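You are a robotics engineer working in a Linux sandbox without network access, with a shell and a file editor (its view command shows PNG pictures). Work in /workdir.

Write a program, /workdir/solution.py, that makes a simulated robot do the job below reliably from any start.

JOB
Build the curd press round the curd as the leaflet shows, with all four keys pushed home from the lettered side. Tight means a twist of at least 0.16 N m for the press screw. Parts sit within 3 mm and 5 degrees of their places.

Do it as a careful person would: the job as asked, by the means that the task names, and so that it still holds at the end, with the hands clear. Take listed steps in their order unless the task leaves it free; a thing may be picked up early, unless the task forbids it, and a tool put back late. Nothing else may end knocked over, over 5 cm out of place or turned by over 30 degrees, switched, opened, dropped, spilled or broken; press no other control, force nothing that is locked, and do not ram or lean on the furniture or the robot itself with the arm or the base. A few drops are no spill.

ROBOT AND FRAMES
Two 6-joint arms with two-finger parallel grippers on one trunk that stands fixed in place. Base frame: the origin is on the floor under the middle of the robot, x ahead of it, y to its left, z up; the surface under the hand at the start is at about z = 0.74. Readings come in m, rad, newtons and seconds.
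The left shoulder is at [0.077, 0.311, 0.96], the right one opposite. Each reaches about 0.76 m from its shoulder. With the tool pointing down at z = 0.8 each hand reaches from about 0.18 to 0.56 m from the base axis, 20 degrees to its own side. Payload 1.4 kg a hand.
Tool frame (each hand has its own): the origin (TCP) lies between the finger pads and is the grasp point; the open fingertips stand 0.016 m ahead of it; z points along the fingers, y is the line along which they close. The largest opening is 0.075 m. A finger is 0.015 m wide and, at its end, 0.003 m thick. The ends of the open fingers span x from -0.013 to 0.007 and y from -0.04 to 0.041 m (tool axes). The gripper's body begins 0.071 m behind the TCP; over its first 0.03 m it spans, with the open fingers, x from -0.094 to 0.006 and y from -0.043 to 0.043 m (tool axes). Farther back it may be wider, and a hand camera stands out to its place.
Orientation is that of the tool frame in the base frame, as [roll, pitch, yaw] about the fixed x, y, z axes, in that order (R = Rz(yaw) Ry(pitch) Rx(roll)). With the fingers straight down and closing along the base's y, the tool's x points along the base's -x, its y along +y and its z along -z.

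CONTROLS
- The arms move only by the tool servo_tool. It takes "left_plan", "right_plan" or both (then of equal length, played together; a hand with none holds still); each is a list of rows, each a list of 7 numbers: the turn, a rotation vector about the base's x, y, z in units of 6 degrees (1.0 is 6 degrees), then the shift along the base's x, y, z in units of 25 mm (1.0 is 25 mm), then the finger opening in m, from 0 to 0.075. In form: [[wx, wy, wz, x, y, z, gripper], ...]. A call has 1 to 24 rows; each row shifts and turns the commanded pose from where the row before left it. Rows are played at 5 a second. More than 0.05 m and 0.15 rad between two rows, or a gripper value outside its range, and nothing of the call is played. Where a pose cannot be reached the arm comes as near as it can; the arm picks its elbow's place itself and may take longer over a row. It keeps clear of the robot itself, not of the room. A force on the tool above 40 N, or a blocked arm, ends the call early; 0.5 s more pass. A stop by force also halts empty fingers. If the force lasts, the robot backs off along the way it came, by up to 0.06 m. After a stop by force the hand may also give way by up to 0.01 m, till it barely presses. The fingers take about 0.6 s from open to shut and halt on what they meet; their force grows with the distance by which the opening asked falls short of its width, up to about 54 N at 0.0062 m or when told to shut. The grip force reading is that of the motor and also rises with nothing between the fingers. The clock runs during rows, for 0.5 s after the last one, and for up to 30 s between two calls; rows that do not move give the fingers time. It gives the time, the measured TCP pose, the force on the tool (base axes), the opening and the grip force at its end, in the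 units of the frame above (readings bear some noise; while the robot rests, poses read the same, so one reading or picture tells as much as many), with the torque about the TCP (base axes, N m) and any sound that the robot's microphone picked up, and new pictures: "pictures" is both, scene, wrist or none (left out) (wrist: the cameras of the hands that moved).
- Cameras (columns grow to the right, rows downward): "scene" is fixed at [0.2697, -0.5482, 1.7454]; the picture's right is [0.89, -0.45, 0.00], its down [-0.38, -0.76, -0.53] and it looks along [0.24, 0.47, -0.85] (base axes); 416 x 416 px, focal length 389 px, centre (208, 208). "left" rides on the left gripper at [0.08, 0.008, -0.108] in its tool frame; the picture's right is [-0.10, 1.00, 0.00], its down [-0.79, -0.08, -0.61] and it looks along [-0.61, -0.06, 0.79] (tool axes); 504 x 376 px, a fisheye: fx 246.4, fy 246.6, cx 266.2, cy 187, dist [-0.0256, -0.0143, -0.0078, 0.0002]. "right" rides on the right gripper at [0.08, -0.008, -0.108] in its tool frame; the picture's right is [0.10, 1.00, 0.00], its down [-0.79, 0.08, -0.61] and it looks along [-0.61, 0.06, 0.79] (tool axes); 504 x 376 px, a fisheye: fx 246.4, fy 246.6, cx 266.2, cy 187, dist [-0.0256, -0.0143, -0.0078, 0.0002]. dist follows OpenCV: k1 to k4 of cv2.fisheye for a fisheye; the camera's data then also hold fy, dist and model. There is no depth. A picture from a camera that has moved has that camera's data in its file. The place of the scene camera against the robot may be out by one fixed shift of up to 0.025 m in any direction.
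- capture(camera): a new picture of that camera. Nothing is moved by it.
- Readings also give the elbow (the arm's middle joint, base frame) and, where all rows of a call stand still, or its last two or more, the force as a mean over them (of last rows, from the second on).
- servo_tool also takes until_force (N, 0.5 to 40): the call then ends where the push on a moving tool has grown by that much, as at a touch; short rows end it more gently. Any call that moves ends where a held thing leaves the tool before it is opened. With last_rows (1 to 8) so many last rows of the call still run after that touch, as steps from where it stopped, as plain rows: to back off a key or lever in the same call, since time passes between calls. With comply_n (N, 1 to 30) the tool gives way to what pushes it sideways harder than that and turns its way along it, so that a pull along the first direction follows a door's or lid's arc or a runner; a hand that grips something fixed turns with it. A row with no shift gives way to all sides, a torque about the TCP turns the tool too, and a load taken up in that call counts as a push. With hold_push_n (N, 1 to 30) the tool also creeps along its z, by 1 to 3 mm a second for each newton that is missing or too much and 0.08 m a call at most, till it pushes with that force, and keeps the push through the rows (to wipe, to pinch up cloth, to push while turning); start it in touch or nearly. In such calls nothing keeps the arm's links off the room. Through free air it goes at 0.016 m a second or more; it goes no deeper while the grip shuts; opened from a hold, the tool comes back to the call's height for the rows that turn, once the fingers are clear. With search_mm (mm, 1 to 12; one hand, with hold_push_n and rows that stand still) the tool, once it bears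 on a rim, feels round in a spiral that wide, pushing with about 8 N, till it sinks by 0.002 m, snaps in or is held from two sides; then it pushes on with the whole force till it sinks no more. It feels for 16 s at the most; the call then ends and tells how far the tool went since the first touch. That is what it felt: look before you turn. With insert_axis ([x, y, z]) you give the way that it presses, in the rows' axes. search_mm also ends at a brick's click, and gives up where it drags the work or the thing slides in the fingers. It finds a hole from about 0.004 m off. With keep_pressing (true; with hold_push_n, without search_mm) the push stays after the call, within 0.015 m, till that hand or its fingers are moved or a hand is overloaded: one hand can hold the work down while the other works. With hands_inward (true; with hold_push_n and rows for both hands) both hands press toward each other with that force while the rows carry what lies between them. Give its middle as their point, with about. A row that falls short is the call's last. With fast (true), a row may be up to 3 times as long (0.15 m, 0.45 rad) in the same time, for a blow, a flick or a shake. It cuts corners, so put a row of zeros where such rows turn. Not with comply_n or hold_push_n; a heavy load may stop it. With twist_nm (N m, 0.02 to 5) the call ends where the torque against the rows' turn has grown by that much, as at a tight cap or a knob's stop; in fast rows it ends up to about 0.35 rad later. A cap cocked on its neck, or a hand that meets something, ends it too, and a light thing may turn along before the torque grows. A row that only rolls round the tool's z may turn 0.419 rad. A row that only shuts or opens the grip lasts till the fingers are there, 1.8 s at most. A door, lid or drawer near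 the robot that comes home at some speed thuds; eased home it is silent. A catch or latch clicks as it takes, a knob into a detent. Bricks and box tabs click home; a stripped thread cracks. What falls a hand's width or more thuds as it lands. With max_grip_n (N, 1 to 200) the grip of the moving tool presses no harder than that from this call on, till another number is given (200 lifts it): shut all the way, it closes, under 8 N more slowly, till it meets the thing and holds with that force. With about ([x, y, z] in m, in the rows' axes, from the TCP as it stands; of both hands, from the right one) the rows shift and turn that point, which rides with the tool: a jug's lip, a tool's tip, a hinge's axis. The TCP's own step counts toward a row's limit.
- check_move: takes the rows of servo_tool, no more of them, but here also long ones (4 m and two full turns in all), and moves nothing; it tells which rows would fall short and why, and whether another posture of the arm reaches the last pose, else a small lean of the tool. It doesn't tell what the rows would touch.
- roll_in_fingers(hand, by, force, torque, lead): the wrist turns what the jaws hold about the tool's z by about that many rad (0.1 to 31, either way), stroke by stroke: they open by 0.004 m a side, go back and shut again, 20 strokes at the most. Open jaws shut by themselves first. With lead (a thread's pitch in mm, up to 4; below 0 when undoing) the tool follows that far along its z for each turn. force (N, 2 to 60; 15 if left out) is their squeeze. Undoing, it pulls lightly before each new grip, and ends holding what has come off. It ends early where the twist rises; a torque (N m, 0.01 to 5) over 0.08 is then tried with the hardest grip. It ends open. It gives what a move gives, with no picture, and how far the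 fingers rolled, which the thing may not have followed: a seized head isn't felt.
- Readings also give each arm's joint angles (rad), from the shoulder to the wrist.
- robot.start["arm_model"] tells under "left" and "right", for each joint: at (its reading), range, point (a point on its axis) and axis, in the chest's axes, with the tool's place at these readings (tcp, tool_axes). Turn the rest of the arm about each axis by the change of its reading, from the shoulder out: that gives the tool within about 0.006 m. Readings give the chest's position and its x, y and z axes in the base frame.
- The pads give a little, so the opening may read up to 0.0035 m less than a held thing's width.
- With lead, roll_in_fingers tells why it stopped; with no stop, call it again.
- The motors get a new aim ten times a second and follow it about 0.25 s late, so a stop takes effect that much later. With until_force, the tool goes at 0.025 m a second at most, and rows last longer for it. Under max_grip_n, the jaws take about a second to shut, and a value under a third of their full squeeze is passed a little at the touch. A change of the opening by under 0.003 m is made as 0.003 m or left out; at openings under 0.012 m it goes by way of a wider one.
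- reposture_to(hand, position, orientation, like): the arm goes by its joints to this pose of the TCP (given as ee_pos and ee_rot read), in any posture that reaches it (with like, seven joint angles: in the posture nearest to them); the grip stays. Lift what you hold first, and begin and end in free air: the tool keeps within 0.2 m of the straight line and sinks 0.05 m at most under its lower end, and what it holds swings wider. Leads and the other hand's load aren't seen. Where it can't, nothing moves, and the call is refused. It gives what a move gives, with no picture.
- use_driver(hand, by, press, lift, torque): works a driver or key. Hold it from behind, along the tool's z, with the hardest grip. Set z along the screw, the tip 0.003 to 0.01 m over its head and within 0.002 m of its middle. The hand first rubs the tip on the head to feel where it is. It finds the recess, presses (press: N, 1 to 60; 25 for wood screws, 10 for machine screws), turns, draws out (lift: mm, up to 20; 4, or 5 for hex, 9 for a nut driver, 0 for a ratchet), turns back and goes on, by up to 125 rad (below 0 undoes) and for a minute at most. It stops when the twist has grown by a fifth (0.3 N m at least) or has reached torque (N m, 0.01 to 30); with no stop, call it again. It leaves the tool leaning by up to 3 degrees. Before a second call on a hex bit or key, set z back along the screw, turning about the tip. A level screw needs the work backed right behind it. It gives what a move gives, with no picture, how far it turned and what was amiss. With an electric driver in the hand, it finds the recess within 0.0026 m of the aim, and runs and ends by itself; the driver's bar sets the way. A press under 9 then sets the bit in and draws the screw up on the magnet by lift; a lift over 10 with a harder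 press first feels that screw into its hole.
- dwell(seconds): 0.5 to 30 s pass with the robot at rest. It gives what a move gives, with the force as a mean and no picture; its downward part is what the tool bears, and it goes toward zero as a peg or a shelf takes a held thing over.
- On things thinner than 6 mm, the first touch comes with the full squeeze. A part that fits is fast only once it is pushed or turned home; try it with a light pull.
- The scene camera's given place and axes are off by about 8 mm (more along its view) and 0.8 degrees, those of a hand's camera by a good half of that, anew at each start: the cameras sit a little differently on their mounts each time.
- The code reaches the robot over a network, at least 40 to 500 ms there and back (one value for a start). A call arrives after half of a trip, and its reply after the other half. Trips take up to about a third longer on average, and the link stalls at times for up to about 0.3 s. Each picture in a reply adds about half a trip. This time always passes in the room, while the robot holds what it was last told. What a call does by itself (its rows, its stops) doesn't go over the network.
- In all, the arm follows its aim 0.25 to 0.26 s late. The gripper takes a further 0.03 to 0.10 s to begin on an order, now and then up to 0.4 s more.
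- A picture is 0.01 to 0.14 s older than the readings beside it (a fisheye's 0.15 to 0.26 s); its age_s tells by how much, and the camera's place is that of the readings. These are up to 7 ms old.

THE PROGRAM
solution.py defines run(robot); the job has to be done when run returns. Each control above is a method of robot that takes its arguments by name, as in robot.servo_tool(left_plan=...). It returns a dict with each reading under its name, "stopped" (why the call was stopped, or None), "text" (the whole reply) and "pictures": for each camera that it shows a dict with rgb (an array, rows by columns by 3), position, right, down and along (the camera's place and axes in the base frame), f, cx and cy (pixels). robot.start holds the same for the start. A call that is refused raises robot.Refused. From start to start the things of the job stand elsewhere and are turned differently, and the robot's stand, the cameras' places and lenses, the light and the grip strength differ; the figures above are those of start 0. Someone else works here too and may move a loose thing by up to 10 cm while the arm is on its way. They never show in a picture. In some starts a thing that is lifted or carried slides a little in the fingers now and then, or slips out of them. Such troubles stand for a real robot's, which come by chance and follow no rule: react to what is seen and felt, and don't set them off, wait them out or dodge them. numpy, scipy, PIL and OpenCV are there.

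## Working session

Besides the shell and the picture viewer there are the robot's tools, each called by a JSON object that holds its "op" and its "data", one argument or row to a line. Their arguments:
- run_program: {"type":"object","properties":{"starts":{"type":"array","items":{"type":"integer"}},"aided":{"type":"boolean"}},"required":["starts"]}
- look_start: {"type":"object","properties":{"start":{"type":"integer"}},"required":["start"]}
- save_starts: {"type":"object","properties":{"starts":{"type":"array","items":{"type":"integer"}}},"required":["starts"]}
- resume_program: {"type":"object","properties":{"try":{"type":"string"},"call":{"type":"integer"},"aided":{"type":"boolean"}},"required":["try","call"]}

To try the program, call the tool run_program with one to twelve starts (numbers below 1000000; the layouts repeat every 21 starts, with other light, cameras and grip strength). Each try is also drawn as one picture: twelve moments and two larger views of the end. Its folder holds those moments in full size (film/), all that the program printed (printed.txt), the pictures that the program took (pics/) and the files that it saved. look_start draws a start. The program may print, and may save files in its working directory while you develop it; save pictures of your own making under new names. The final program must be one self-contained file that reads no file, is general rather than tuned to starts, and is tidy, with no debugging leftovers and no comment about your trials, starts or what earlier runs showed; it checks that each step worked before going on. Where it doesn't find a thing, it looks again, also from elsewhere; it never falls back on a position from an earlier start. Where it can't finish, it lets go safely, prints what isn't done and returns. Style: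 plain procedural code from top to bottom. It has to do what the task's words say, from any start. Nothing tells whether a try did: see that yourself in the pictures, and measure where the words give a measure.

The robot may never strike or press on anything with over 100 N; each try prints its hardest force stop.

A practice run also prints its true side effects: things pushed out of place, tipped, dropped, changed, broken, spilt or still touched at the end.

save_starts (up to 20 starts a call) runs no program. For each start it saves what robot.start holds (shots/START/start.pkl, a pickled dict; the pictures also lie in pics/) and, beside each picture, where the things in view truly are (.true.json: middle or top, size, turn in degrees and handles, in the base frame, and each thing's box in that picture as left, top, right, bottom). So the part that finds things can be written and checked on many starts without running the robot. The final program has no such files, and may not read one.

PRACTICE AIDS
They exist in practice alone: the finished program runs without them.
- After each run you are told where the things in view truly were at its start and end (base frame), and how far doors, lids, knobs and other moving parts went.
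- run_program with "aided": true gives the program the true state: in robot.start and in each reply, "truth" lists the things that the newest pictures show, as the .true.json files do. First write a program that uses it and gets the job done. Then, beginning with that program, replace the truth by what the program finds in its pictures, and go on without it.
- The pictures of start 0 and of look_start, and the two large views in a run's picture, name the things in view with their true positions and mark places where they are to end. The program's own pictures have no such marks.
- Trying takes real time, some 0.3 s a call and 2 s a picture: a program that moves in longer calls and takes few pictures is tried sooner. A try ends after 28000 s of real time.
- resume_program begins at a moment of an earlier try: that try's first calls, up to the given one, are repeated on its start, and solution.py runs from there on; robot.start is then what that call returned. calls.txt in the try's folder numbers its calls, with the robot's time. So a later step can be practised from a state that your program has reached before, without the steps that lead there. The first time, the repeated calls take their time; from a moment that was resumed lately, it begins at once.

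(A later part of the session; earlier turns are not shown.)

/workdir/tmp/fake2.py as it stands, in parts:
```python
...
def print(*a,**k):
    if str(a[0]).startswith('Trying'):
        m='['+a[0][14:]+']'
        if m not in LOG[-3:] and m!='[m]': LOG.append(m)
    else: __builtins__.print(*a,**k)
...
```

```bash
cd /workdir && cat src/f_state.py src/g_find.py
```

```text
# ---------------------------------------------------------------- what is known: a tree of poses and their joint covariance

SKEW = 1.5 * DEG
WOBBLE = 0.35 * DEG


class Node(SimpleNamespace):
    """A pose in the tree; it equals only itself."""
    __eq__, __hash__ = object.__eq__, object.__hash__


def spread(turns, shifts, axes=np.eye(3)):
    """The covariance of a pose known within turns (degrees) and shifts (mm) along the axes."""
    R = np.kron(np.eye(2), axes[:3, :3])
    return R @ np.diag(np.r_[np.ones(3) * turns * DEG, np.ones(3) * shifts * MM] ** 2) @ R.T


def add_node(parent, local, covariance, **more):
    first = len(job.covariance)
    job.covariance = np.pad(job.covariance, (0, len(covariance)))
    job.covariance[first:, first:] = covariance
    job.nodes.append(Node(parent=parent, local=local, slot=slice(first, len(job.covariance)), errors=None, **more))
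    return job.nodes[-1]


def add_arm(name):
    """An arm hangs on a shoulder and carries a camera; each of its joints reads off by a fixed and a changing angle."""
    side = SIDE[name]
    shoulder = add_node(None, frame([0.06, 0.3 * side, 0.96], rx(0.3 * DEG * side) @ ry(-0.7 * DEG)), spread(0.5, 3))
    arm = add_node(shoulder, None, np.diag(np.repeat([SKEW, WOBBLE], 6) ** 2), name=name, side=side, held=None, view=None,
                   command=None, opening=WIDE, read=np.zeros(6), play=np.zeros(6))
    arm.errors = np.zeros(12)
    arm.camera = add_node(arm, nominal_mount(side), spread(0.5, 4.5))
    return arm


def attach(thing, parent, local, covariance):
    """Forget all that was known of where a thing is, and put it anew on a parent (None: the room)."""
    job.covariance[thing.slot] = job.covariance[:, thing.slot] = 0
    job.covariance[thing.slot, thing.slot] = covariance
    thing.parent, thing.local = parent, local


def loosen(thing, covariance):
    job.covariance[thing.slot, thing.slot] += covariance


def true_joints(arm, q):
    return q + arm.errors[:6] + arm.errors[6:]


def pose_of(node):
    if node is None:
        return np.eye(4)
    return pose_of(node.parent) @ (node.local if node.errors is None else chain(node.side, true_joints(node, node.q))[2])


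def lever(offset):
    """What a nudge of a rigid body amounts to at a point that lies off its origin."""
    M = np.eye(6)
    M[3:, :3] = np.cross(np.eye(3), offset).T
    return M


def joint_jacobian(side, q):
    axes, points, T = chain(side, q)
    return np.swapaxes(np.concatenate([axes, np.cross(axes, T[..., None, :3, 3] - points)], -1), -1, -2)


def sensitivity(node, point):
    """How each unknown nudges a node, taken at a point that rides with it."""
    J = np.zeros((6, len(job.covariance)))
    while node is not None:
        own = lever(point - pose_of(node)[:3, 3]) @ np.kron(np.eye(2), pose_of(node.parent)[:3, :3])
        J[:, node.slot] = own if node.errors is None else np.tile(own @ joint_jacobian(node.side, true_joints(node, node.q)), 2)
        node = node.parent
    return J


def relation(node, other, point=None):
    """The sensitivity and the covariance of a node's pose relative to another."""
    point = pose_of(node)[:3, 3] if point is None else point
    H = sensitivity(node, point) - sensitivity(other, point)
    return H, H @ job.covariance @ H.T


def learn(H, before, off, after):
    """Take in that a relation, known within before, has turned out to be off by off, within after."""
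    gain = job.covariance @ H.T @ np.linalg.inv(before)
    job.covariance -= gain @ (before - after) @ gain.T
    job.covariance = (job.covariance + job.covariance.T) / 2
    change = gain @ off
    for node in job.nodes:
        if node.errors is not None:
            node.errors = node.errors + change[node.slot]
        elif node.local is not None:
            node.local = nudged(node.local, change[node.slot])


def age_wobble(arm):
    """What was learnt of the changing part of an arm's errors fades as its posture changes."""
    keep = np.exp(-0.5 * (norm(arm.q - arm.q_seen) / 0.8) ** 2 - 0.008 * (norm(arm.q - arm.q_seen) > 0.002))
    rows = np.arange(arm.slot.start + 6, arm.slot.stop)
    arm.errors[6:] *= keep
    job.covariance[rows] *= keep
    job.covariance[:, rows] *= keep
    job.covariance[rows, rows] += (1 - keep ** 2) * WOBBLE ** 2
    arm.q_seen = arm.q


def take_readings(reply):
    """The joints' angles are what the motors read, less backlash and flexing. An arm without a command is commanded to where it is."""
    for arm in job.arms:
        tool = frame(reply[arm.name + "_ee_pos"], Rotation.from_euler("xyz", reply[arm.name + "_ee_rot"]).as_matrix())
        read = joints_for(arm.side, shifted(tool, -np.array([0.06, 0.3 * arm.side, 0.96])))
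        if np.isnan(read).any():
            read = np.delete(reply[arm.name + "_joint angles"], 2)
        if arm.command is None:
            arm.command, arm.slack = read, np.zeros(6)
        arm.play = np.where(np.abs(read - arm.read) < 0.01, np.clip(arm.play + (read - arm.read) / 0.001, -1, 1), arm.slack)
        arm.read, arm.q = read, read - arm.play * JOINT_BACKLASH - (arm.command - read) * JOINT_FLEX
        arm.width, arm.twist = reply[arm.name + "_gripper_width"], reply[arm.name + "_ft_torque"][2]


# ---------------------------------------------------------------- seeing things

def take_view(arm, picture):
    age_wobble(arm)
    arm.view = make_view(picture)
    other = other_arm(arm)
    arm.view.camera, arm.view.screens = arm.camera, arm_solids(other, other.q, other.width)
    mask_gripper(arm.view, arm)


def edges_only(points, tangents, weights):
    return SimpleNamespace(points=points, tangents=tangents, weights=weights, bevels=0 * points, boxes=np.zeros((0, 2, 3)), tubes=[])


def find_camera(arm, picture):
    """Learn how the camera sits on the gripper from the outline of the fingers."""
    fingers = shape([block(1, 1, -200, -199)], lines=[pair for line in finger_outlines(arm) for pair in zip(line, line[1:])])
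    view, tool = make_view(picture), pose_of(arm)
    view.pose = pose_of(arm.camera)
    H, before = relation(arm, arm.camera)
    before += spread(0.4, [0.3, 0.3, 0.6], tool)
    found = locate(view, fingers, tool, np.linalg.inv(before), reach=24)
    learn(H, before, gap(tool, found.pose), np.linalg.inv(found.info))


def is_known(node):
    return node is None or node in job.arms or (node.local is not None and is_known(node.parent))


def known_things():
    return [thing for thing in job.things if is_known(thing)]


def in_the_way(thing, view):
    """The other things, with their poses, that may hide a part of this one."""
    points = carry(pose_of(thing), thing.form.points[::max(1, len(thing.form.points) // 80)])
    others = [(other.form, pose_of(other)) for other in known_things() if other is not thing] + view.screens
    return [(form, T) for form, T in others
            if hidden_by(np.array([[form.low, form.high]]), carry(inv(T), view.pose[:3, 3]), carry(inv(T), points), 8 * MM).any()]


def expectation(view, thing, point):
    """The relation of a thing to a camera, with what no picture can tell added to its covariance."""
    H, covariance = relation(thing, view.camera, point)
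    sight = point - view.pose[:3, 3]
    covariance += spread(0.15, 0.1 + 0.7 * norm(sight))
    covariance[3:, 3:] += np.outer(sight, sight) * 0.003 ** 2
    return H, covariance


def doubt_in_pixels(view, covariance, T, point):
    """How far a point that rides with a pose may be from where it is expected in a picture."""
    sight = point - view.pose[:3, 3]
    across = (np.eye(3) - np.outer(unit(sight), unit(sight))) @ lever(point - T[:3, 3])[3:]
    return np.sqrt(np.linalg.eigvalsh(across @ covariance @ across.T)[-1]) / norm(sight) * view.focal[0]


def get_bearings(view):
    """Learn roughly where a camera is from all the things at rest that it sees, taken as one."""
    view.pose = pose_of(view.camera)
    seen = []
    for thing in known_things():
        T = pose_of(thing)
        if thing.parent not in job.arms and is_clear(view, pixels(view, carry(inv(view.pose) @ T, thing.form.points[::5]))).any():
            points, tangents, weights = outline(view, thing.form, T, in_the_way(thing, view))
            seen.append((weights @ drawn(view, T, points, tangents)[2], thing, carry(T, points), tangents @ T[:3, :3].T, weights))
    if sum(item[0] for item in seen) < 150:
        return
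    anchor = max(seen, key=lambda item: item[0])[1]
    points, tangents, weights = (np.concatenate([item[i] for item in seen]) for i in (2, 3, 4))
    T, thin = frame(points.mean(0)), len(points) // 700 + 1
    H, before = expectation(view, anchor, T[:3, 3])
    doubt = doubt_in_pixels(view, before, T, T[:3, 3])
    if doubt > 1.5:
        scene = edges_only(points[::thin] - T[:3, 3], tangents[::thin] * thin, weights[::thin])
        found = locate(view, scene, T, np.linalg.inv(before), reach=min(30, 6 + 3 * doubt))
        if found.score > 0.3:
            seen_to = np.linalg.inv(np.linalg.inv(found.info - np.linalg.inv(before) + firmness(30, 300)) + spread(0.3, 0.8))
            after = np.linalg.inv(np.linalg.inv(before) + seen_to)
            learn(H, before, gap(T, found.pose), after)


def sighting(view, thing):
    """Fit a thing in a picture, near where it is believed to be."""
    view.pose, T = pose_of(view.camera), pose_of(thing)
    H, before = expectation(view, thing, T[:3, 3])
    doubt = doubt_in_pixels(view, before, T, carry(T, middle_of(thing.form)))
    others = in_the_way(thing, view)
    if doubt > 2:
        found = locate(view, thing.form, T, np.linalg.inv(before), others, min(30, 3 + 2 * doubt))
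    else:
        found = fit(view, thing.form, T, np.linalg.inv(before), others, (3, 2, 1.5, 1.0, 0.7))
    found.lesson = H, before, gap(T, found.pose), np.linalg.inv(found.info)
    return found


# ---------------------------------------------------------------- finding things

# Each colour in log(red / green), log(green / blue) and log brightness: its mean, its scatter, and how the first two go with the third.
COLOURS = {
    "pale": ((0.15, 0.32, 5.11), (0.045, 0.07, 0.28), (-0.22, -0.35)),
    "oak": ((0.32, 0.56, 4.69), (0.065, 0.11, 0.45), (-0.26, -0.24)),
    "walnut": ((0.45, 0.45, 4.13), (0.11, 0.12, 0.5), (-0.14, -0.09)),
    "white": ((0.05, 0.12, 5.25), (0.04, 0.05, 0.26), (-0.1, -0.26)),
    "red": ((0.82, 0.29, 4.31), (0.16, 0.11, 0.4), (-0.22, -0.18)),
    "blue": ((-0.2, -0.16, 4.62), (0.14, 0.11, 0.4), (-0.06, 0.05)),
    "brass": ((0.3, 1.1, 4.52), (0.09, 0.22, 0.4), (-0.29, -0.42)),
    "black": ((0.09, 0.13, 3.9), (0.07, 0.09, 0.45), (0.0, -0.05)),
    "green": ((-0.21, 0.18, 5.02), (0.07, 0.06, 0.4), (0.15, -0.15))}
PASSES_FOR = {"pale": {"oak": 0.4, "white": 0.8}, "oak": {"pale": 0.5, "walnut": 0.4}, "walnut": {"oak": 0.25, "red": 0.2}, "white": {"pale": 0.1}}


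def likeness(rgb, colour):
    """How much pixels look like a colour, from 0 to 1."""
    logs = np.log(np.asarray(rgb, np.float32) + 12)
    a, b, bright = logs[..., 0] - logs[..., 1], logs[..., 1] - logs[..., 2], logs.mean(-1)
    odds = {}
    for name, (mean, scatter, slope) in COLOURS.items():
        c = bright - mean[2]
        square = ((a - mean[0] - slope[0] * c) / scatter[0]) ** 2 + ((b - mean[1] - slope[1] * c) / scatter[1]) ** 2 + (c / scatter[2]) ** 2
        odds[name] = (1 + square / 12) ** -7.5 / float(np.prod(scatter)) ** 0.5
    return sum(odds[name] * share for name, share in {colour: 1.0, **PASSES_FOR.get(colour, {})}.items()) / sum(odds.values())


def colour_match(view, thing, T):
    """How well the colour of a thing shows on its visible faces."""
    skin = thing.form.skin[::max(1, len(thing.form.skin) // 400)]
    if thing in job.trays:
        rim = thing.kind.form.points[thing.kind.form.points[:, 2] > -0.1 * MM]
        inner, outer = (pixels(view, carry(inv(view.pose) @ T, rim * scale)) for scale in (0.95, 1.09))
        both = is_clear(view, inner) & is_clear(view, outer)
        return float(np.mean(likeness(sample(view.rgb, inner), "pale") * likeness(sample(view.rgb, outer), "green") * both) / max(both.mean(), 0.1))
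    skin = skin[skin[:, 2] > 46 * MM] if thing.form is SCREW else skin
    for form, place in [(thing.form, T)] + in_the_way(thing, view):
        skin = skin[~hidden_by(form.boxes, carry(inv(place), view.pose[:3, 3]), carry(inv(place) @ T, skin), 0)]
    uv = pixels(view, carry(inv(view.pose) @ T, skin))
    uv = uv[is_clear(view, uv)]
    return float(likeness(sample(view.rgb, uv), thing.kind.colour).mean()) if len(uv) else 0.0


def silhouette(form, R, level):
    """Points round the outline, seen from above, of what reaches up to level, from the shape's middle; and their outward directions."""
    area = np.zeros((1000, 1000), np.uint8)
    boxes = (corners_of(form.boxes) - middle_of(form)) @ R.T
    for corners in boxes[boxes[..., 2].max(1) - boxes[..., 2].min() >= level * MM]:
        cv2.fillConvexPoly(area, cv2.convexHull(np.round(corners[:, :2] * 2000 + 500).astype(np.int32)), 1)
    ring = max(cv2.findContours(area, cv2.RETR_EXTERNAL, cv2.CHAIN_APPROX_NONE)[0], key=len)[:, 0]
    along = np.roll(ring, -3, 0) - np.roll(ring, 3, 0)
    some = np.linspace(0, len(ring), 36, endpoint=False).astype(int) + len(ring) // 72
    return (ring[some] - 500) / 2000, np.arctan2(along[some, 0], -along[some, 1])


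def accounted_for(view):
    """Where a picture shows the room beyond the table, or parts that are already known."""
    covered = np.zeros_like(view.clear)
    green = cv2.morphologyEx((likeness(view.rgb, "green") > 0.7).astype(np.uint8), cv2.MORPH_OPEN, np.ones((5, 5)))
    patches = [p for p in cv2.findContours(green, cv2.RETR_EXTERNAL, cv2.CHAIN_APPROX_SIMPLE)[0] if cv2.contourArea(p) > 2500]
    if patches:
        table = cv2.fillConvexPoly(covered.copy(), cv2.convexHull(np.vstack(patches)), 1)
        covered = 1 - cv2.dilate(table, np.ones((25, 25)))
    for form, T in [(thing.form, pose_of(thing)) for thing in known_things() if thing not in job.trays] + cleats():
        for box in form.boxes:
            points = carry(inv(view.pose) @ T, np.stack(np.meshgrid(*np.linspace(*box, 3).T), -1).reshape(-1, 3))
            if points[:, 2].min() > 0:
                cv2.fillConvexPoly(covered, cv2.convexHull(np.round(pixels(view, points)).astype(np.int32)), 1)
    return covered


def top_view(view, plane, cell, colour):
    """For a grid of points on a level: how much an edge shows there in each of twelve directions, and how much a colour."""
    uv = pixels(view, carry(inv(view.pose), plane))
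    clear = (cv2.erode(is_clear(view, uv).astype(np.uint8), np.ones((3, 3))) > 0) & (sample(view.taken, uv) == 0)
    rgb = sample(cv2.GaussianBlur(view.rgb, (0, 0), max(0.5, 0.3 * cell / MM)), uv).astype(np.float32)
    channels = cv2.transform(rgb, MIX)
    channels /= cv2.GaussianBlur(channels[..., 0], (0, 0), 2.0)[..., None] + 40
    du, dv = (cv2.Scharr(channels, -1, *order, scale=1 / 32) for order in ((1, 0), (0, 1)))
    cosine, sine = (du * du - dv * dv).sum(-1), (2 * du * dv).sum(-1)
    strength = np.hypot(cosine, sine) + (0.6 * EDGE_FLOOR) ** 2
    edges = [np.maximum(cosine * float(np.cos(2 * a)) + sine * float(np.sin(2 * a)), 0) / strength for a in np.arange(12) * np.pi / 12]
    return [np.where(clear, cv2.blur(edge ** 3, (3, 3)), 0.2) for edge in edges], np.where(clear, likeness(rgb, colour), 0.3)


def guesses(view, kind, R, levels, period, region, count):
    """The places within region where a top view of the picture looks most like a kind of part lying as R."""
    size = norm(kind.form.high - kind.form.low)
    cell = float(np.clip(size / 60, 1.5 * MM, 5 * MM))
    rim = int(size / 2 / cell) + 4
    xs, ys = (np.arange(a - rim * cell, b + rim * cell, cell) for a, b in zip(*region))
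    yaws = np.arange(0, period, np.clip(4 * cell / size / DEG, 3, 10)) * DEG
    merit = np.zeros((len(yaws), (len(ys) - 2 * rim) // 2, (len(xs) - 2 * rim) // 2), np.float32)

    def at(image, offset):
        j, i = rim + np.round(offset).astype(int)
        return image[i::2, j::2][:merit.shape[1], :merit.shape[2]]

    for level in levels:
        plane = np.stack(np.broadcast_arrays(xs[None], ys[:, None], (TABLE + TRAY) / 2 + level * MM), -1)
        edges, colour = top_view(view, plane, cell, kind.colour)
        points, outward = silhouette(kind.form, R, level)
        for total, yaw in zip(merit, yaws):
            for point, a in zip(points @ rz(yaw)[:2, :2].T / cell, outward + yaw):
                step = 2 * np.array([np.cos(a), np.sin(a)])
                total += at(edges[round(a / np.pi * 12) % 12], point) + 0.6 * at(colour, point - step) - 0.4 * at(colour, point + step)
    found = []
    for _ in range(count):
        k, i, j = np.unravel_index(merit.argmax(), merit.shape)
        point = plane[rim + 2 * i, rim + 2 * j]
        sight = point - view.pose[:3, 3]
        point = point + sight / sight[2] * (ground(point[None])[0] - (TABLE + TRAY) / 2) * (size < 0.28)
        found.append((merit[k, i, j] / len(levels), frame(point, rz(yaws[k]) @ R) @ frame(-middle_of(kind.form))))
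        merit[np.abs(wrap(yaws - yaws[k], period * DEG)) < 20 * DEG, max(0, i - 2):i + 3, max(0, j - 2):j + 3] = 0
    return found


def ground(points):
    """The height of the table or tray under points."""
    height = np.full(len(points), TABLE)
    for tray in job.trays:
        if tray.local is not None:
            height[(np.abs(carry(inv(tray.local), points))[:, :2] <= tray.form.high[:2]).all(1)] = TRAY
    return height


def settled(thing, T):
    """The pose in which a thing comes to rest from T, and how closely that is known."""
    form = thing.form
    if thing in job.trays or form is BASE:
        return frame([*T[:2, 3], TABLE + 45 * MM if form is BASE else TRAY], rz(yaw_of(T))), (0.2, 0.5)
    body = np.vstack([form.points, form.skin])
    centre = -8 * MM * Y if "key" in thing.name else 44 * MM * Z if form is SCREW else middle_of(form)
    for _ in range(3):
        points = carry(T, body)
        need = ground(points) - points[:, 2]
        arms = (points - carry(T, centre))[need > need.max() - 20 * MM]
        need = need[need > need.max() - 20 * MM]
        some = slice(None, None, max(1, len(need) // 250))
        tilt_x, tilt_y, rise = linprog([0, 0, 1], -np.column_stack([arms[:, 1], -arms[:, 0], np.ones(len(arms))])[some], -need[some],
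                                       bounds=[(-0.12, 0.12)] * 2 + [(None, None)]).x
        T = shifted(pivot(carry(T, centre), [tilt_x, tilt_y, 0]) @ T, rise * Z)
        if np.hypot(tilt_x, tilt_y) < 0.01:
            break
    heights = ground(np.vstack([carry(T, body) + 3 * MM * way for way in (X, -X, Y, -Y)]))
    return T, (5, 2.5) if np.ptp(heights) > 0 or form is SCREW else (1.5, 0.7) if "key" in thing.name else (0.4, 0.5)


def pad_at_rest(T):
    """The pad is alike at both ends and all round: its top is taken to be up, or toward the robot if it lies."""
    R = FLAT if abs(T[2, 2]) > 0.7 else rz(np.arctan2(T[0, 2], -T[1, 2]) % np.pi - np.pi) @ ON_SIDE
    middle = carry(T, middle_of(PAD))
    return frame([*middle[:2], ground(middle[None])[0] + 9.3 * MM], R) @ frame(-middle_of(PAD))


def lay(thing, T, yaw_doubt=4, place_doubt=5):
    """Believe that a thing lies at rest about at T."""
    T, (tilt_doubt, height_doubt) = settled(thing, pad_at_rest(T) if thing.form is PAD else T)
    M = lever(T[:3, 3] - carry(T, middle_of(thing.form)))
    attach(thing, None, T, M @ spread([tilt_doubt, tilt_doubt, yaw_doubt], [place_doubt, place_doubt, height_doubt]) @ M.T)


def overlaps(thing, T):
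    """Whether a thing at T would share its room with another part."""
    points = carry(T, thing.form.skin[::max(1, len(thing.form.skin) // 200)])
    return any(inside(carry(inv(pose_of(other)), points), other.form.boxes).mean() > 0.12
               for other in known_things() if other is not thing and other not in job.trays and other.form is not HOLDER)


def evidence(view, thing, found):
    """How well a fit bears out that the thing is there, from 0 to 1, and how much that counts."""
    whole = SimpleNamespace(**{**vars(view), "clear": np.ones_like(view.clear)})
    points, tangents, weights = outline(whole, thing.form, found.pose)
    if found.length < 25:
        return 0.0, 0.0
    share = found.length / max(found.length, weights @ drawn(view, found.pose, points, tangents)[2])
    sharpness = min(1.0, 0.3 / norm(found.pose[:3, 3] - view.pose[:3, 3]))
    return found.score * min(1.0, 0.4 + colour_match(view, thing, found.pose)) - 0.003 * found.strain, (share * sharpness) ** 2


def verdict(marks):
    score, weight = np.array(marks).T
    return (score @ weight + 0.03) / (weight.sum() + 0.15)


def find(thing, views, region, least=0.37, count=6):
    """Search the views for a thing within region; if it gets at least that mark, learn its pose."""
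    options, parent, local, thing.local = [], thing.parent, thing.local, None
    for view in views:
        view.pose = pose_of(view.camera)
        view.taken = accounted_for(view)
        for rest in thing.kind.rests:
            options += [(merit, T, view) for merit, T in guesses(view, thing.kind, *rest, region, count)]
    best, tried = (0.0, None), []
    for _, T, view in sorted(options, key=lambda o: -o[0]):
        if len(tried) >= 2 * count or any(norm(gap(T, U)[3:]) < 4 * MM and norm(gap(T, U)[:3]) < 6 * DEG for U in tried):
            continue
        lay(thing, T)
        if overlaps(thing, thing.local):
            continue
        tried.append(T)
        found = sighting(view, thing)
        marks = [evidence(view, thing, found)]
        if marks[0][0] < max(0.3, best[0] - 0.1):
            continue
        lay(thing, found.pose, 1.5, 1.5)
        marks += [evidence(other, thing, sighting(other, thing)) for other in views if other is not view]
        if verdict(marks) > best[0] and not overlaps(thing, thing.local):
            best = verdict(marks), thing.local
    thing.mark = best[0]
    if best[0] < least:
        attach(thing, parent, local, spread(2, 2))
        return False
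    lay(thing, best[1], 2, 2)
    for view in views:
        observe(view, thing)
    thing.lost, thing.seat = False, None
    return True


def credible(found):
    return found.score > 0.45 and found.length > 30 and found.strain < 40


def observe(view, thing):
    """Learn from a picture where a thing is, if it shows about where it is believed to be."""
    found = sighting(view, thing)
    if credible(found):
        learn(*found.lesson)


def keep_view(arm):
    """The arm's newest picture, with its camera's pose as an unknown of its own, so that it stays of use."""
    view, here = arm.view, pose_of(arm.camera)
    view.camera = add_node(None, here, np.zeros((6, 6)))
    copy = np.eye(len(job.covariance))
    copy[view.camera.slot] = sensitivity(arm.camera, here[:3, 3])
    job.covariance = copy @ job.covariance @ copy.T
    return view


def add_thing(name, side=0):
    job.things.append(add_node(None, None, np.zeros((6, 6)), name=name, kind=KINDS[name], form=KINDS[name].form, seat=None,
                               lost=True, confirmed=False, side=side, detours=0, misses=[], stopovers=[]))
    return job.things[-1]


def find_tray(arm, tray, views):
    """Find a tray by its outline and its racked parts together, and then each of these parts in its rack."""
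    racks = [(name, frame(np.array(place) * MM, R)) for name, place, R in RACKS[arm.name]]
    tray.form = laden(tray.kind.form, [(KINDS[name].form, T) for name, T in racks])
    found = any(find(tray, [view], side_region(arm, 0.3, 0.62, 0.15, 0.5)) for view in views)
    for view in views * found:
        get_bearings(view)
        observe(view, tray)
    tray.form = tray.kind.form
    if found:
        parts = [add_thing(name, arm.side) for name, _ in racks]
        for part, (_, T) in zip(parts, racks):
            attach(part, tray, T, spread([0.6, 0.6, 0.8], [1.2, 1.2, 0.4]))
            part.lost = False
        for part, view in itertools.product(parts, views):
            observe(view, part)
    return found


def side_region(arm, near=0.24, far=0.68, inner=0.0, outer=0.6):
    return (near, min(inner * arm.side, outer * arm.side)), (far, max(inner * arm.side, outer * arm.side))


def keyhole_signs(view, base):
    """For each keyhole that a picture could show: its side of the base, how much it shows there (-1 to 1), and how much that counts."""
    view.pose, T, signs = pose_of(view.camera), pose_of(base), []
    eye = carry(inv(T), view.pose[:3, 3])
    for end, side in itertools.product(BOTH, BOTH):
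        hole = np.array([100 * end, 65 * side, -18.7]) * MM
        patch = hole + np.array([[[x + dx, 0, dz] for dx in (-2, 0, 2) for dz in (-2, 0, 2)] for x in (0, -11, 11)]) * MM
        uv = pixels(view, carry(inv(view.pose) @ T, patch))
        size = 9 * MM * side * unit(eye - hole)[1] / norm(eye - hole) * view.focal[0]
        hidden = any(hidden_by(form.boxes, carry(inv(U), view.pose[:3, 3]), carry(inv(U) @ T, hole[None]), 4 * MM)[0] for form, U in in_the_way(base, view))
        if size > 2.5 and is_clear(view, uv).all() and not hidden:
            light = sample(view.rgb, uv).mean((1, 2)) + 3
            signs.append((side, np.clip((0.85 - light[0] / light[1:].min()) / 0.15, -1, 1), size - 2))
    return signs
```

```bash
cd /workdir && cat dev/hook.py | head -220; cat dev/mk.sh; cat dev/lg.sh dev/at.sh
```

```text
# ================================================================ DEV HOOK
import os, sys, pickle, time, types, glob, traceback, json
np.set_printoptions(precision=2, suppress=True, linewidth=200)
_m = types.ModuleType('solmod'); _m.Node = Node; Node.__module__ = 'solmod'; sys.modules['solmod'] = _m
D = SimpleNamespace(calls=0, t=0.0, log=open('log.txt', 'w', buffering=1), step=0, skip=0, t0=time.time(), start=int(os.getcwd().split('start')[-1]), notes=[])
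D.cfg = json.load(open('/workdir/dev/cfg.json'))
os.makedirs('v', exist_ok=True); TRIES = D.cfg.get('tries', 10)
_STATIC = {**{('kind', n): k for n, k in KINDS.items()}, **{('form', n): k.form for n, k in KINDS.items()}}
def say(*a): print_(f'{D.calls:4d} {D.t:6.1f}', *a, file=D.log)
print_ = print
def print(*a):
    say('PRINT', *a)
    if 'not finished' in str(a[0]): print_(f'[{D.calls}]', *a)
class _P(pickle.Pickler):
    def persistent_id(self, o):
        if o is job.robot or isinstance(o, SimpleNamespace) and hasattr(o, 'slopes'): return ('none', '')
        for k, v in _STATIC.items():
            if o is v: return k
class _U(pickle.Unpickler):
    def persistent_load(self, k): return _STATIC.get(tuple(k))
def checkpoint(tag):
    say('CHECKPOINT', tag)
    with open(f'ck_{D.calls:04d}.pkl', 'wb') as f: _P(f).dump((D.t, D.calls, D.step, vars(job)))
class _R:
    def __init__(s, r): s.r = r; s.start = r.start; s.Refused = r.Refused
    def __getattr__(s, n):
        def f(**k):
            D.calls += 1
            r = getattr(s.r, n)(**k); D.t = r.get('time', D.t); D.last = r
            if r.get('stopped'): say('STOPPED', r['stopped'])
            for line in r.get('text', '').split('\n'):
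                if 'sound' in line or 'heard' in line or 'short' in line or 'note' in line: say('TEXT', line)
            if n == 'capture': D.pic = r['pictures'][k['camera']]
            return r
        return f
_begin, _survey, _install, _parts, _lettered, _follow, _track, _look, _bear, _put, _take, _plan, _find, _setf, _run, _sits, _poke, _isin, _tighten, _roll, _insert = (
    begin, survey, install, parts, find_lettered_side, follow, track, look, bear, put, take, plan_move, find, set_fingers, run, sits, poke, is_in, tighten, roll, insert)
_NAMES = {'base': 'press base', 'plate': 'drain plate', 'curd': 'curd block', 'side board': 'grooved board', 'follower': 'press follower', 'pad': 'thrust pad',
          'upright': 'press upright', 'beam': 'press beam', 'screw': 'press screw'}
D.truth = {}; D.thing = None
def _wanted(step):
    todo = D.cfg.get('steps', {}).get(str(D.start), D.cfg.get('default'))
    if todo is None or step == 1: return True
    if step > max(todo): raise Trouble('dev stop')
    return step in todo
def begin(robot):
    _begin(_R(robot)); job.memo = {}
    if robot.start['time'] > 0:
        best = None
        for f in sorted(glob.glob(f'/workdir/runs/{D.cfg["from"]}_start{D.start}/ck_*.pkl')):
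            c = _U(open(f, 'rb')).load()
            e = abs(c[0] - robot.start['time']) / 5 + 20 * (np.abs(c[3]['arms'][0].read - job.arms[0].read).max() + np.abs(c[3]['arms'][1].read - job.arms[1].read).max())
            if best is None or e < least: best, least, which = c, e, f
        say('resume from', which, least, robot.start['time'], best[0])
        r = job.robot; D.t, D.calls, D.skip, state = best
        vars(job).update(state); job.robot = r; take_readings(robot.start); say('RESUMED')
        vars(job).setdefault('berth', BERTH); vars(job).setdefault('in_the_way', None)
        for t in job.things:
            for k, v in dict(awkward=False, origin=pose_of(t) if is_known(t) else None, confirmed=False, detours=0, misses=[]).items(): vars(t).setdefault(k, v)
            if t.seat: vars(t.seat).setdefault('drop', 0)
def survey():
    if not D.skip: _survey()
def parts(name):
    if name not in job.memo: job.memo[name] = _parts(name)
    return job.memo[name]
def find_lettered_side():
    _lettered(); say('LETTERED yaw', round(yaw_of(job.base.local) / DEG))
_keyh, _setbase, _recheck, _examine = keyhole_signs, set_base, recheck, examine
def keyhole_signs(view, base):
    r = _keyh(view, base); say('signs', np.round(r, 1).tolist()); return r
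def set_base():
    return D.skip > 1 or _setbase()
_ORDER = {'base': 1, 'plate': 2, 'curd': 3, 'side board': 4, 'end board': 6, 'follower': 8, 'pad': 9, 'upright': 10, 'long key': 12, 'beam': 14, 'short key': 15, 'screw': 17}
D.done = []
def install(thing, seats):
    if thing not in D.done:
        D.step = _ORDER[thing.name] + sum(t.name == thing.name for t in D.done); D.done.append(thing); thing.seats = seats
        if D.step < D.skip or not _wanted(D.step): return
    say('=====', D.step, thing.name); checkpoint('install'); t = D.t; D.thing = thing
    try: _install(thing, seats)
    finally: D.notes.append(f'{thing.name[:2]}{D.t - t:.0f}')
def recheck(key):
    if key in job.built and D.skip < 18:
        D.thing = key; say('===== recheck', key.name); _recheck(key); say('recheck', rel(key, moved_seat(key.seat, key.seat.way * key.seat.rest)))
def examine(arm, thing, seat):
    say('EXAMINE'); return _examine(arm, thing, seat)
def put(arm, seat):
    checkpoint('put'); D.seat = seat; _put(arm, seat)
def poke(key):
    checkpoint('poke'); D.seat = moved_seat(key.seat, key.seat.way * key.seat.rest); _poke(key)
def plan_move(thing, seats):
    P = _plan(thing, seats); T = pose_of(thing) @ P.grasp.tool[0]
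    say('plan', thing.name, P.arm.name, round(P.mark, 2), 'direct' if P.seat in seats else 'staging', 'pt', carry(P.grasp.gripped[0], PAD_POINT * Z) / MM,
        'lean', round(np.arccos(-T[2, 2]) / DEG), 'skew', round(norm(gap(P.grasp.tool[0], P.grasp.gripped[0])[:3]) / DEG), 'seat', (seat_pose(P.seat)[:3, 3] / MM).round())
    return P
def follow(arm, path, pace=1.0):
    try: _follow(arm, path, pace)
    finally:
        e = gap(tool_at(arm, path[-1]), tool_at(arm, arm.q))
        say('move', arm.name[0], 'at', pose_of(arm)[:3, 3].round(3) * 1000, 'len', round(norm(gap(*tool_at(arm, path[[0, -1]]))[3:]) / MM), 'err', (e[3:] / MM).round(1), 'w', round(arm.width / MM, 1))
def set_fingers(arm, opening, **o):
    q = arm.q; _setf(arm, opening, **o); say('fingers', arm.name[0], round(opening / MM, 1), '->', round(arm.width / MM, 1), 'F', D.last[arm.name + '_gripper_force'], 'moved', (gap(tool_at(arm, q), pose_of(arm))[3:] / MM).round(1))
def rel(thing, seat):
    e = gap(seat_pose(seat) @ frame(seat.foot), pose_of(thing) @ frame(seat.foot)); R = pose_of(seat.on)[:3, :3].T
    return f'foot {(R @ e[3:] / MM).round(1)} rot {(R @ e[:3] / DEG).round(1)}'
def bear(arm, point, *stages):
    thing = arm.held; _bear(arm, point, *stages); seat = getattr(D, 'seat', None)
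    if seat is None: return
    toe = pose_of(seat.on)[:3, :3].T @ (carry(pose_of(thing), seat.toe) - carry(seat_pose(seat), seat.toe)) / MM
    say(' ', sys._getframe(1).f_code.co_name, len(stages), rel(thing, seat), f'toe {toe.round(1)}' * bool(np.allclose(point, seat.toe)), 'F', (pose_of(seat.on)[:3, :3].T @ (stages[-1][1] * np.ones(3))).round(1))
def sits(thing, seat):
    b = rel(thing, seat); D.ag = []; r = _sits(thing, seat); say('fits', r, b, np.round(D.ag, 2), '->', rel(thing, seat)); return r
_agree = agreement
def agreement(thing, T):
    r = _agree(thing, T); D.ag.append(r); return r
def is_in(thing, seat):
    r = _isin(thing, seat); say('is_in', r, rel(thing, seat)); return r
def track(view, thing):
    T = inv(pose_of(view.camera)) @ pose_of(thing); f = sighting(view, thing); r = _track(view, thing)
    view.pose = pose_of(view.camera); e = gap(view.pose @ T @ frame(middle_of(thing.form)), pose_of(thing) @ frame(middle_of(thing.form)))
    if thing is D.thing or thing is job.base or (f.length > 60 and (not r or norm(e[3:]) > 1.5 * MM)):
        D.seen.append(f'{thing.name[:6]}{"" if r else "!"} {f.score:.2f}/{f.length:.0f}/{f.strain:.0f} d{norm(e[3:]) / MM:.1f},{norm(e[:3]) / DEG:.1f}')
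    return r
def draw(view, name):
    view.pose = pose_of(view.camera); im = cv2.resize(view.rgb, None, fx=2, fy=2, interpolation=cv2.INTER_CUBIC)
    for t in known_things():
        p, _, _ = outline(view, t.form, pose_of(t), in_the_way(t, view))
        for u, v in ((pixels(view, carry(inv(view.pose) @ pose_of(t), p)) + .5) * 2).astype(int):
            im[v, u] = (255, 0, 255) if t.parent in job.arms else (0, 255, 255)
    cv2.imwrite(f'v/{D.calls:04d}{name}.jpg', im[:620, :, ::-1], [cv2.IMWRITE_JPEG_QUALITY, 92, cv2.IMWRITE_JPEG_SAMPLING_FACTOR, cv2.IMWRITE_JPEG_SAMPLING_FACTOR_444])
def _truth_line(thing):
    L = D.last.get('truth') or []
    for t in L:
        if t['name'] == 'press base': D.tbase = t
    if thing is None or not is_known(thing) or not hasattr(D, 'tbase') or not is_known(job.base): return ''
    B = pose_of(job.base); mid = carry(pose_of(thing), middle_of(thing.form))
    ts = [t for t in L if t['name'] == _NAMES.get(thing.name, thing.name)]
    if not ts: return 'T?'
    t = min(ts, key=lambda t: norm(np.array(t['centre']) - mid))
    if thing is job.base or norm(mid - B[:3, 3]) > 0.22: return f'T d{((np.array(t["centre"]) - mid) / MM).round()} tilt {t["tilt"]} yaw {t["yaw"]}'
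    true = (B[:3, :3].T @ (np.array(t['centre']) - D.tbase['centre'])) / MM - [0, 0, 22.5]
    return f'T {true.round(1)} est {(carry(inv(B), mid) / MM).round(1)} tilt {t["tilt"]} yaw {t["yaw"] - D.tbase["yaw"]}'
def look(arm, *things):
    D.seen = []
    if D.cfg.get('states'):
        with open(f'v/{D.calls + 1:04d}.pkl', 'wb') as f: _P(f).dump((D.t, D.calls, D.step, vars(job)))
    r = _look(arm, *things); say('look', arm.name[0], ' | '.join(D.seen), _truth_line(D.thing) if 'truth' in D.last else ''); draw(arm.view, arm.name[0])
    if arm.held is not None: say('   in hand', (arm.held.local[:3, 3] / MM).round(1), (turn_of(arm.held.local[:3, :3] @ D.__dict__.get('R0', np.eye(3)).T) / DEG).round(1))
    return r
def take(arm, thing, grasp):
    D.R0 = inv(grasp.gripped[0])[:3, :3]; _take(arm, thing, grasp)
def find(thing, views, region, least=0.37, count=6):
    r = _find(thing, views, region, least, count); say('find', thing.name, r, round(thing.mark, 2), r and (carry(pose_of(thing), middle_of(thing.form)) / MM).round()); return r
def run(robot):
    try: _run(robot)
    except Exception:
        say(traceback.format_exc()); print_(traceback.format_exc()[-600:])
    print_(' '.join(D.notes), f'calls {D.calls} t {D.t:.0f} real {time.time() - D.t0:.0f}')
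TIGHT = D.cfg.get('tight', TIGHT); STROKES = D.cfg.get('strokes', STROKES)
def tighten(screw):
    if D.step == 18 and D.cfg.get('tight'): return True
    D.step = 18; _wanted(D.step); say('=====', D.step, 'tighten'); checkpoint('tighten'); D.thing = screw; return _tighten(screw)
def roll(arm, screw, R, end):
    a = roll_of(arm, R); _roll(arm, screw, R, end); L = D.last
    say('roll', round(a / DEG), round(end / DEG), round(roll_of(arm, R) / DEG, 1), 'w', round(arm.width / MM, 1), 'g', L[arm.name + '_gripper_force'], 'ft', L[arm.name + '_ft_torque'], L[arm.name + '_contact_force'], 'h', round(over_pad(screw) / MM, 1))
    D.n = getattr(D, 'n', 0) + (arm.twist > 0.13)
    if D.cfg.get('tight') and D.n > 40: raise Trouble('dev stop')
    if D.cfg.get('tight') and arm.twist > 0.13 and end > a: look(other_arm(arm), job.base); say('   truth', [(t['name'][-5:], t['centre'], t['yaw']) for t in D.last.get('truth', []) if t['name'] in ('press base', 'press screw', 'thrust pad', 'press follower', 'press beam')])
#!/bin/bash
# dev/mk.sh [final]
cd /workdir
if [ "$1" = final ]; then cat src/*.py > solution.py; else cat src/*.py dev/hook.py $1 > solution.py; fi
python3 -m py_compile solution.py && wc -l solution.py
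#!/bin/bash
# lg.sh run step [maxlines] [pattern]
sed -n "/===== $2 /,\$p" /workdir/runs/$1/log.txt | awk 'NR>1 && /=====/{exit} {print}' | grep -E "${4:-look|fits|PRINT|enter|is_in|rest_in|plan|STOP|push|poke|fingers|find}" | sed -E 's/^ *([0-9]+) +[0-9.]+ +/\1 /; s/  +/ /g; s/\[ /[/g; s/ \]/]/g' | cut -c1-185 | head -${3:-60}
#!/bin/bash
# at.sh run from to [pattern]
awk -v a=$2 -v b=$3 '$1>=a && $1<=b' /workdir/runs/$1/log.txt | grep -E "${4:-.}" | grep -vE "CHECK|in hand" | sed -E 's/^ *([0-9]+) +[0-9.]+ +/\1 /; s/  +/ /g; s/\[ /[/g; s/ \]/]/g' | cut -c1-${W:-175}
```

```bash
cd /workdir && tail -32 runs/023_start16/log.txt | cut -c1-260
```

```text
 769 1798.1 roll 44 59 58.3 w 17.3 g 0.1 ft [-0.01, -0.05, 0.02] [-3.6, -1.1, -1.4] h 1.3
 770 1799.3 roll 58 73 72.6 w 17.7 g 1.2 ft [-0.02, 0.0, 0.01] [-3.1, -1.6, -1.1] h 1.3
 771 1800.6 roll 73 88 87.1 w 17.7 g 1.7 ft [-0.06, -0.02, 0.03] [-0.9, 0.4, 0.2] h 1.3
 772 1801.8 roll 87 102 101.8 w 17.7 g 1.1 ft [0.0, -0.04, 0.04] [-3.4, -1.6, -1.3] h 1.3
 773 1803.1 roll 102 117 116.4 w 17.7 g 2.5 ft [-0.01, -0.01, 0.0] [-1.3, 0.8, 0.5] h 1.3
 774 1804.3 roll 116 131 130.7 w 17.7 g 2.5 ft [0.04, -0.1, 0.04] [-3.4, -2.8, -3.5] h 1.3
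 775 1805.6 roll 131 146 145.1 w 17.7 g 1.8 ft [-0.06, -0.02, 0.06] [1.4, 1.3, -0.1] h 1.3
 776 1806.8 roll 145 160 159.6 w 17.7 g 1.8 ft [-0.01, -0.03, 0.05] [1.8, 0.8, 1.5] h 1.3
 777 1808.1 roll 160 175 174.0 w 17.7 g 1.1 ft [0.02, -0.02, 0.06] [2.5, 0.3, 0.5] h 1.3
 778 1809.3 roll 174 189 188.1 w 18.0 g 2.6 ft [-0.06, -0.02, 0.08] [1.5, 1.1, 0.6] h 1.3
 779 1810.6 roll 188 198 197.0 w 18.4 g 4.9 ft [-0.15, -0.06, 0.14] [3.2, 1.1, 1.3] h 1.3
 780 1812.1 STOPPED stopped in row 3 (right hand): the held thing left the tool; the commanded pose is now the measured one
 780 1812.1 roll 197 179 183.3 w 18.0 g 3.4 ft [0.04, 0.06, -0.02] [0.3, 0.3, 0.3] h 0.3
 781 1813.3 fingers r 75.0 -> 74.5 F 0.1 moved [-0.3  0.1 -0.5]
 783 1820.6 move r at [421.  -3. 943.] len 3 err [ 0.3  0.7 -1.1] w 74.5
 784 1820.6 look r base 0.94/190/1 d0.3,0.0 | screw 0.64/392/2 d0.3,7.7 | screw 0.64/391/0 d0.1,0.1 T?
 785 1820.6 look l base 0.81/696/1 d0.1,0.0 | screw 0.53/150/1 d0.2,0.1 | screw 0.54/150/1 d0.1,0.1 T?
 786 1828.0 move r at [421.  -5. 943.] len 1 err [-0.1 -1.3 -0.9] w 74.5
 787 1829.3 fingers r 18.0 -> 18.4 F 0.1 moved [0.3 0.4 0.3]
 788 1831.0 roll 10 25 24.2 w 17.7 g 0.4 ft [-0.11, 0.01, 0.05] [0.5, -1.1, 0.0] h 0.3
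 789 1832.3 roll 24 39 37.7 w 19.0 g 8.7 ft [-0.08, -0.01, 0.21] [-3.5, -2.7, 0.1] h 0.3
 790 1833.3 roll 38 43 40.8 w 19.4 g 11.0 ft [-0.15, 0.06, 0.28] [0.6, 0.6, 2.2] h 0.3
 791 1834.4 roll 41 46 43.3 w 19.7 g 11.6 ft [-0.27, 0.03, 0.33] [-2.0, -2.6, -0.2] h 0.3
 792 1835.4 roll 43 48 45.7 w 19.7 g 11.4 ft [-0.16, 0.02, 0.32] [-2.7, -1.8, 0.0] h 0.3
 793 1836.5 roll 46 51 47.6 w 20.1 g 14.0 ft [-0.23, 0.12, 0.61] [-2.3, -3.6, 2.7] h 0.3
 794 1837.5 roll 48 53 48.5 w 20.4 g 15.4 ft [-0.24, 0.01, 0.56] [-2.2, -1.5, 0.7] h 0.3
 795 1839.5 STOPPED stopped in row 5 (right hand): the held thing left the tool; the commanded pose is now the measured one
 795 1839.5 roll 49 31 30.4 w 17.7 g 0.1 ft [0.04, 0.01, 0.0] [-0.5, -1.1, -0.1] h 0.2
 796 1840.8 fingers r 75.0 -> 74.8 F 0.0 moved [ 0.1 -0.4  0.6]
 797 1842.6 move r at [419.  -4. 972.] len 30 err [-0.5 -0.1 -1.6] w 74.8
 798 1845.8 move l at [287. 450. 999.] len 346 err [-3.5 -0.4 -1. ] w 74.8
 799 1850.7 move r at [ 292. -450. 1000.] len 466 err [1.7 0.1 0.5] w 74.8
```

```bash
cd /workdir && ls runs/023_start16/ runs/023_start16/film | head -40; grep -E "recheck|=====" runs/023_start16/log.txt | tail -14 | cut -c1-200; awk '$1>=690' runs/023_start16/log.txt | grep -E "look" | cut -c1-220 | tail -24
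```

```text
runs/023_start16/:
calls.txt
ck_0018.pkl
ck_0027.pkl
ck_0043.pkl
ck_0052.pkl
ck_0063.pkl
ck_0071.pkl
ck_0089.pkl
ck_0096.pkl
ck_0120.pkl
ck_0128.pkl
ck_0147.pkl
ck_0155.pkl
ck_0173.pkl
ck_0182.pkl
ck_0210.pkl
ck_0218.pkl
ck_0245.pkl
ck_0264.pkl
ck_0282.pkl
ck_0291.pkl
ck_0308.pkl
ck_0316.pkl
ck_0337.pkl
ck_0345.pkl
ck_0366.pkl
ck_0375.pkl
ck_0391.pkl
ck_0412.pkl
ck_0424.pkl
ck_0432.pkl
ck_0449.pkl
ck_0470.pkl
ck_0483.pkl
ck_0492.pkl
ck_0512.pkl
ck_0520.pkl
ck_0538.pkl
ck_0555.pkl
 424  912.9 ===== 13 long key
 483 1042.6 ===== 14 beam
 512 1115.0 ===== 15 short key
 566 1244.8 ===== 16 short key
 603 1336.0 ===== 17 screw
 629 1407.6 ===== recheck long key
 634 1429.4 recheck foot [-1.6  0.1  2.9] rot [ 1.4 -0.2  0.8]
 634 1429.4 ===== recheck long key
 638 1445.0 recheck foot [0.1 0.3 1.9] rot [ 1.2 -1.4  0.3]
 638 1445.0 ===== recheck short key
 642 1456.8 recheck foot [-0.8  0.7  0.5] rot [-1.5  0.5 -1.6]
 642 1456.8 ===== recheck short key
 646 1469.5 recheck foot [-0.7  1.   0.9] rot [-1.8  0.1 -0.9]
 646 1469.5 ===== 18 tighten
 697 1619.7 look r base 0.95/190/1 d0.3,0.0 | follow! 0.45/86/0 d0.0,0.0 | screw 0.69/309/1 d0.3,0.4 | screw 0.69/309/0 d0.1,0.1 T?
 698 1619.7 look l base 0.80/695/1 d0.3,0.0 | screw 0.58/188/1 d0.2,0.2 | screw 0.59/188/1 d0.1,0.1 T?
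 706 1644.5 look r base 0.88/212/1 d0.4,0.1 | screw 0.69/310/2 d0.6,1.1 | screw 0.69/310/1 d0.2,0.1 T?
 707 1644.5 look l base 0.81/695/1 d0.1,0.0 | screw 0.58/186/1 d0.3,0.1 | screw 0.59/186/1 d0.1,0.1 T?
 715 1673.7 look r base 0.94/196/1 d0.3,0.0 | screw 0.69/312/0 d0.1,1.0 | screw 0.70/312/0 d0.1,0.1 T?
 716 1673.7 look l base 0.81/695/1 d0.2,0.0 | screw 0.60/173/1 d0.1,0.2 | screw 0.60/172/1 d0.1,0.1 T?
 724 1698.0 look r base 0.93/193/1 d0.2,0.0 | screw 0.66/312/0 d0.1,0.6 | screw 0.67/311/0 d0.0,0.1 T?
 725 1698.0 look l base 0.81/695/1 d0.0,0.0 | screw 0.57/178/1 d0.1,0.1 | screw 0.57/177/1 d0.1,0.1 T?
 733 1723.6 look r base 0.92/193/1 d0.3,0.0 | uprigh! 0.45/62/2 d0.0,0.0 | screw 0.67/304/1 d0.3,0.3 | screw 0.67/304/0 d0.0,0.1 T?
 734 1723.6 look l base 0.81/695/1 d0.0,0.0 | screw 0.57/172/1 d0.1,0.1 | screw 0.57/174/0 d0.0,0.1 T?
 742 1748.3 look r base 0.92/197/1 d0.3,0.0 | screw 0.64/306/1 d0.2,0.4 | screw 0.64/305/0 d0.1,0.1 T?
 743 1748.3 look l base 0.81/694/1 d0.4,0.0 | screw 0.57/167/1 d0.2,0.1 | screw 0.59/167/1 d0.1,0.1 T?
 763 1784.0 look r base 0.89/205/1 d0.3,0.0 | screw 0.62/305/1 d0.3,0.8 | screw 0.62/305/0 d0.1,0.1 T?
 764 1784.0 look l base 0.81/696/1 d0.1,0.0 | screw 0.59/164/1 d0.2,0.1 | screw 0.59/164/0 d0.1,0.1 T?
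 784 1820.6 look r base 0.94/190/1 d0.3,0.0 | screw 0.64/392/2 d0.3,7.7 | screw 0.64/391/0 d0.1,0.1 T?
 785 1820.6 look l base 0.81/696/1 d0.1,0.0 | screw 0.53/150/1 d0.2,0.1 | screw 0.54/150/1 d0.1,0.1 T?
```

```bash
cd /workdir && python3 - <<'E'
import glob,re
# residual height at release for free-spot puts
for f in sorted(glob.glob('runs/02[13]_start*/log.txt')):
    L=open(f).read().split('\n'); st=None
    out=[]
    for l in L:
        if ' plan ' in l: st=('staging' in l, l.split()[3:5])
        if ' rest_in ' in l and st and (st[0] or st[1][0]=='base'):
            m=re.search(r'foot \[([^\]]*)\]',l); v=[float(x) for x in m.group(1).split()]
            out.append(f'{st[1][0][:4]}:{v[2]}')
    print(f[5:16],' '.join(out))
E
```

```text
021_start10 base:9.4 base:1.8 long:-1.4 long:0.8 long:-0.9
021_start12 base:10.8 base:1.5
021_start13 base:4.4 end:-0.2 end:0.6
021_start14 base:8.4 base:1.7 pad:-2.3 scre:2.2
021_start15 base:-0.2 base:0.2 end:7.8 upri:-1.2 upri:0.6
021_start16 
021_start17 base:0.5 upri:-0.1 scre:-6.5 scre:1.3 scre:-5.3 scre:0.2
021_start18 base:0.2 side:-3.2 upri:0.9
021_start19 base:1.6 upri:-1.0 shor:-0.4
021_start2/ base:2.0 pad:0.2 upri:0.9 scre:-0.5 scre:2.6
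021_start8/ base:2.0 end:0.5
021_start9/ base:1.0 end:2.8 end:0.6
023_start10 base:2.4 scre:0.2
023_start11 base:1.1 pad:2.8
023_start12 base:8.6 base:2.5 pad:0.3 pad:0.8 upri:1.4 upri:-0.2 shor:-0.6 scre:-0.5
023_start13 base:2.1 upri:-0.9 shor:-0.6
023_start14 base:7.1 base:0.4 pad:-1.5
023_start15 base:-0.1 upri:-0.8
023_start16 base:3.5 base:1.3 long:-2.0 long:-2.0 shor:-1.3
023_start17 base:1.6 upri:-0.8 upri:1.0 scre:-2.2
023_start18 base:0.1 side:13.2
023_start2/ base:1.2 pad:0.3 upri:1.6 scre:-3.9 scre:0.0 scre:1.0
023_start3/ base:3.0 scre:-1.6
023_start6/ base:1.1 pad:-1.0 upri:0.2
```

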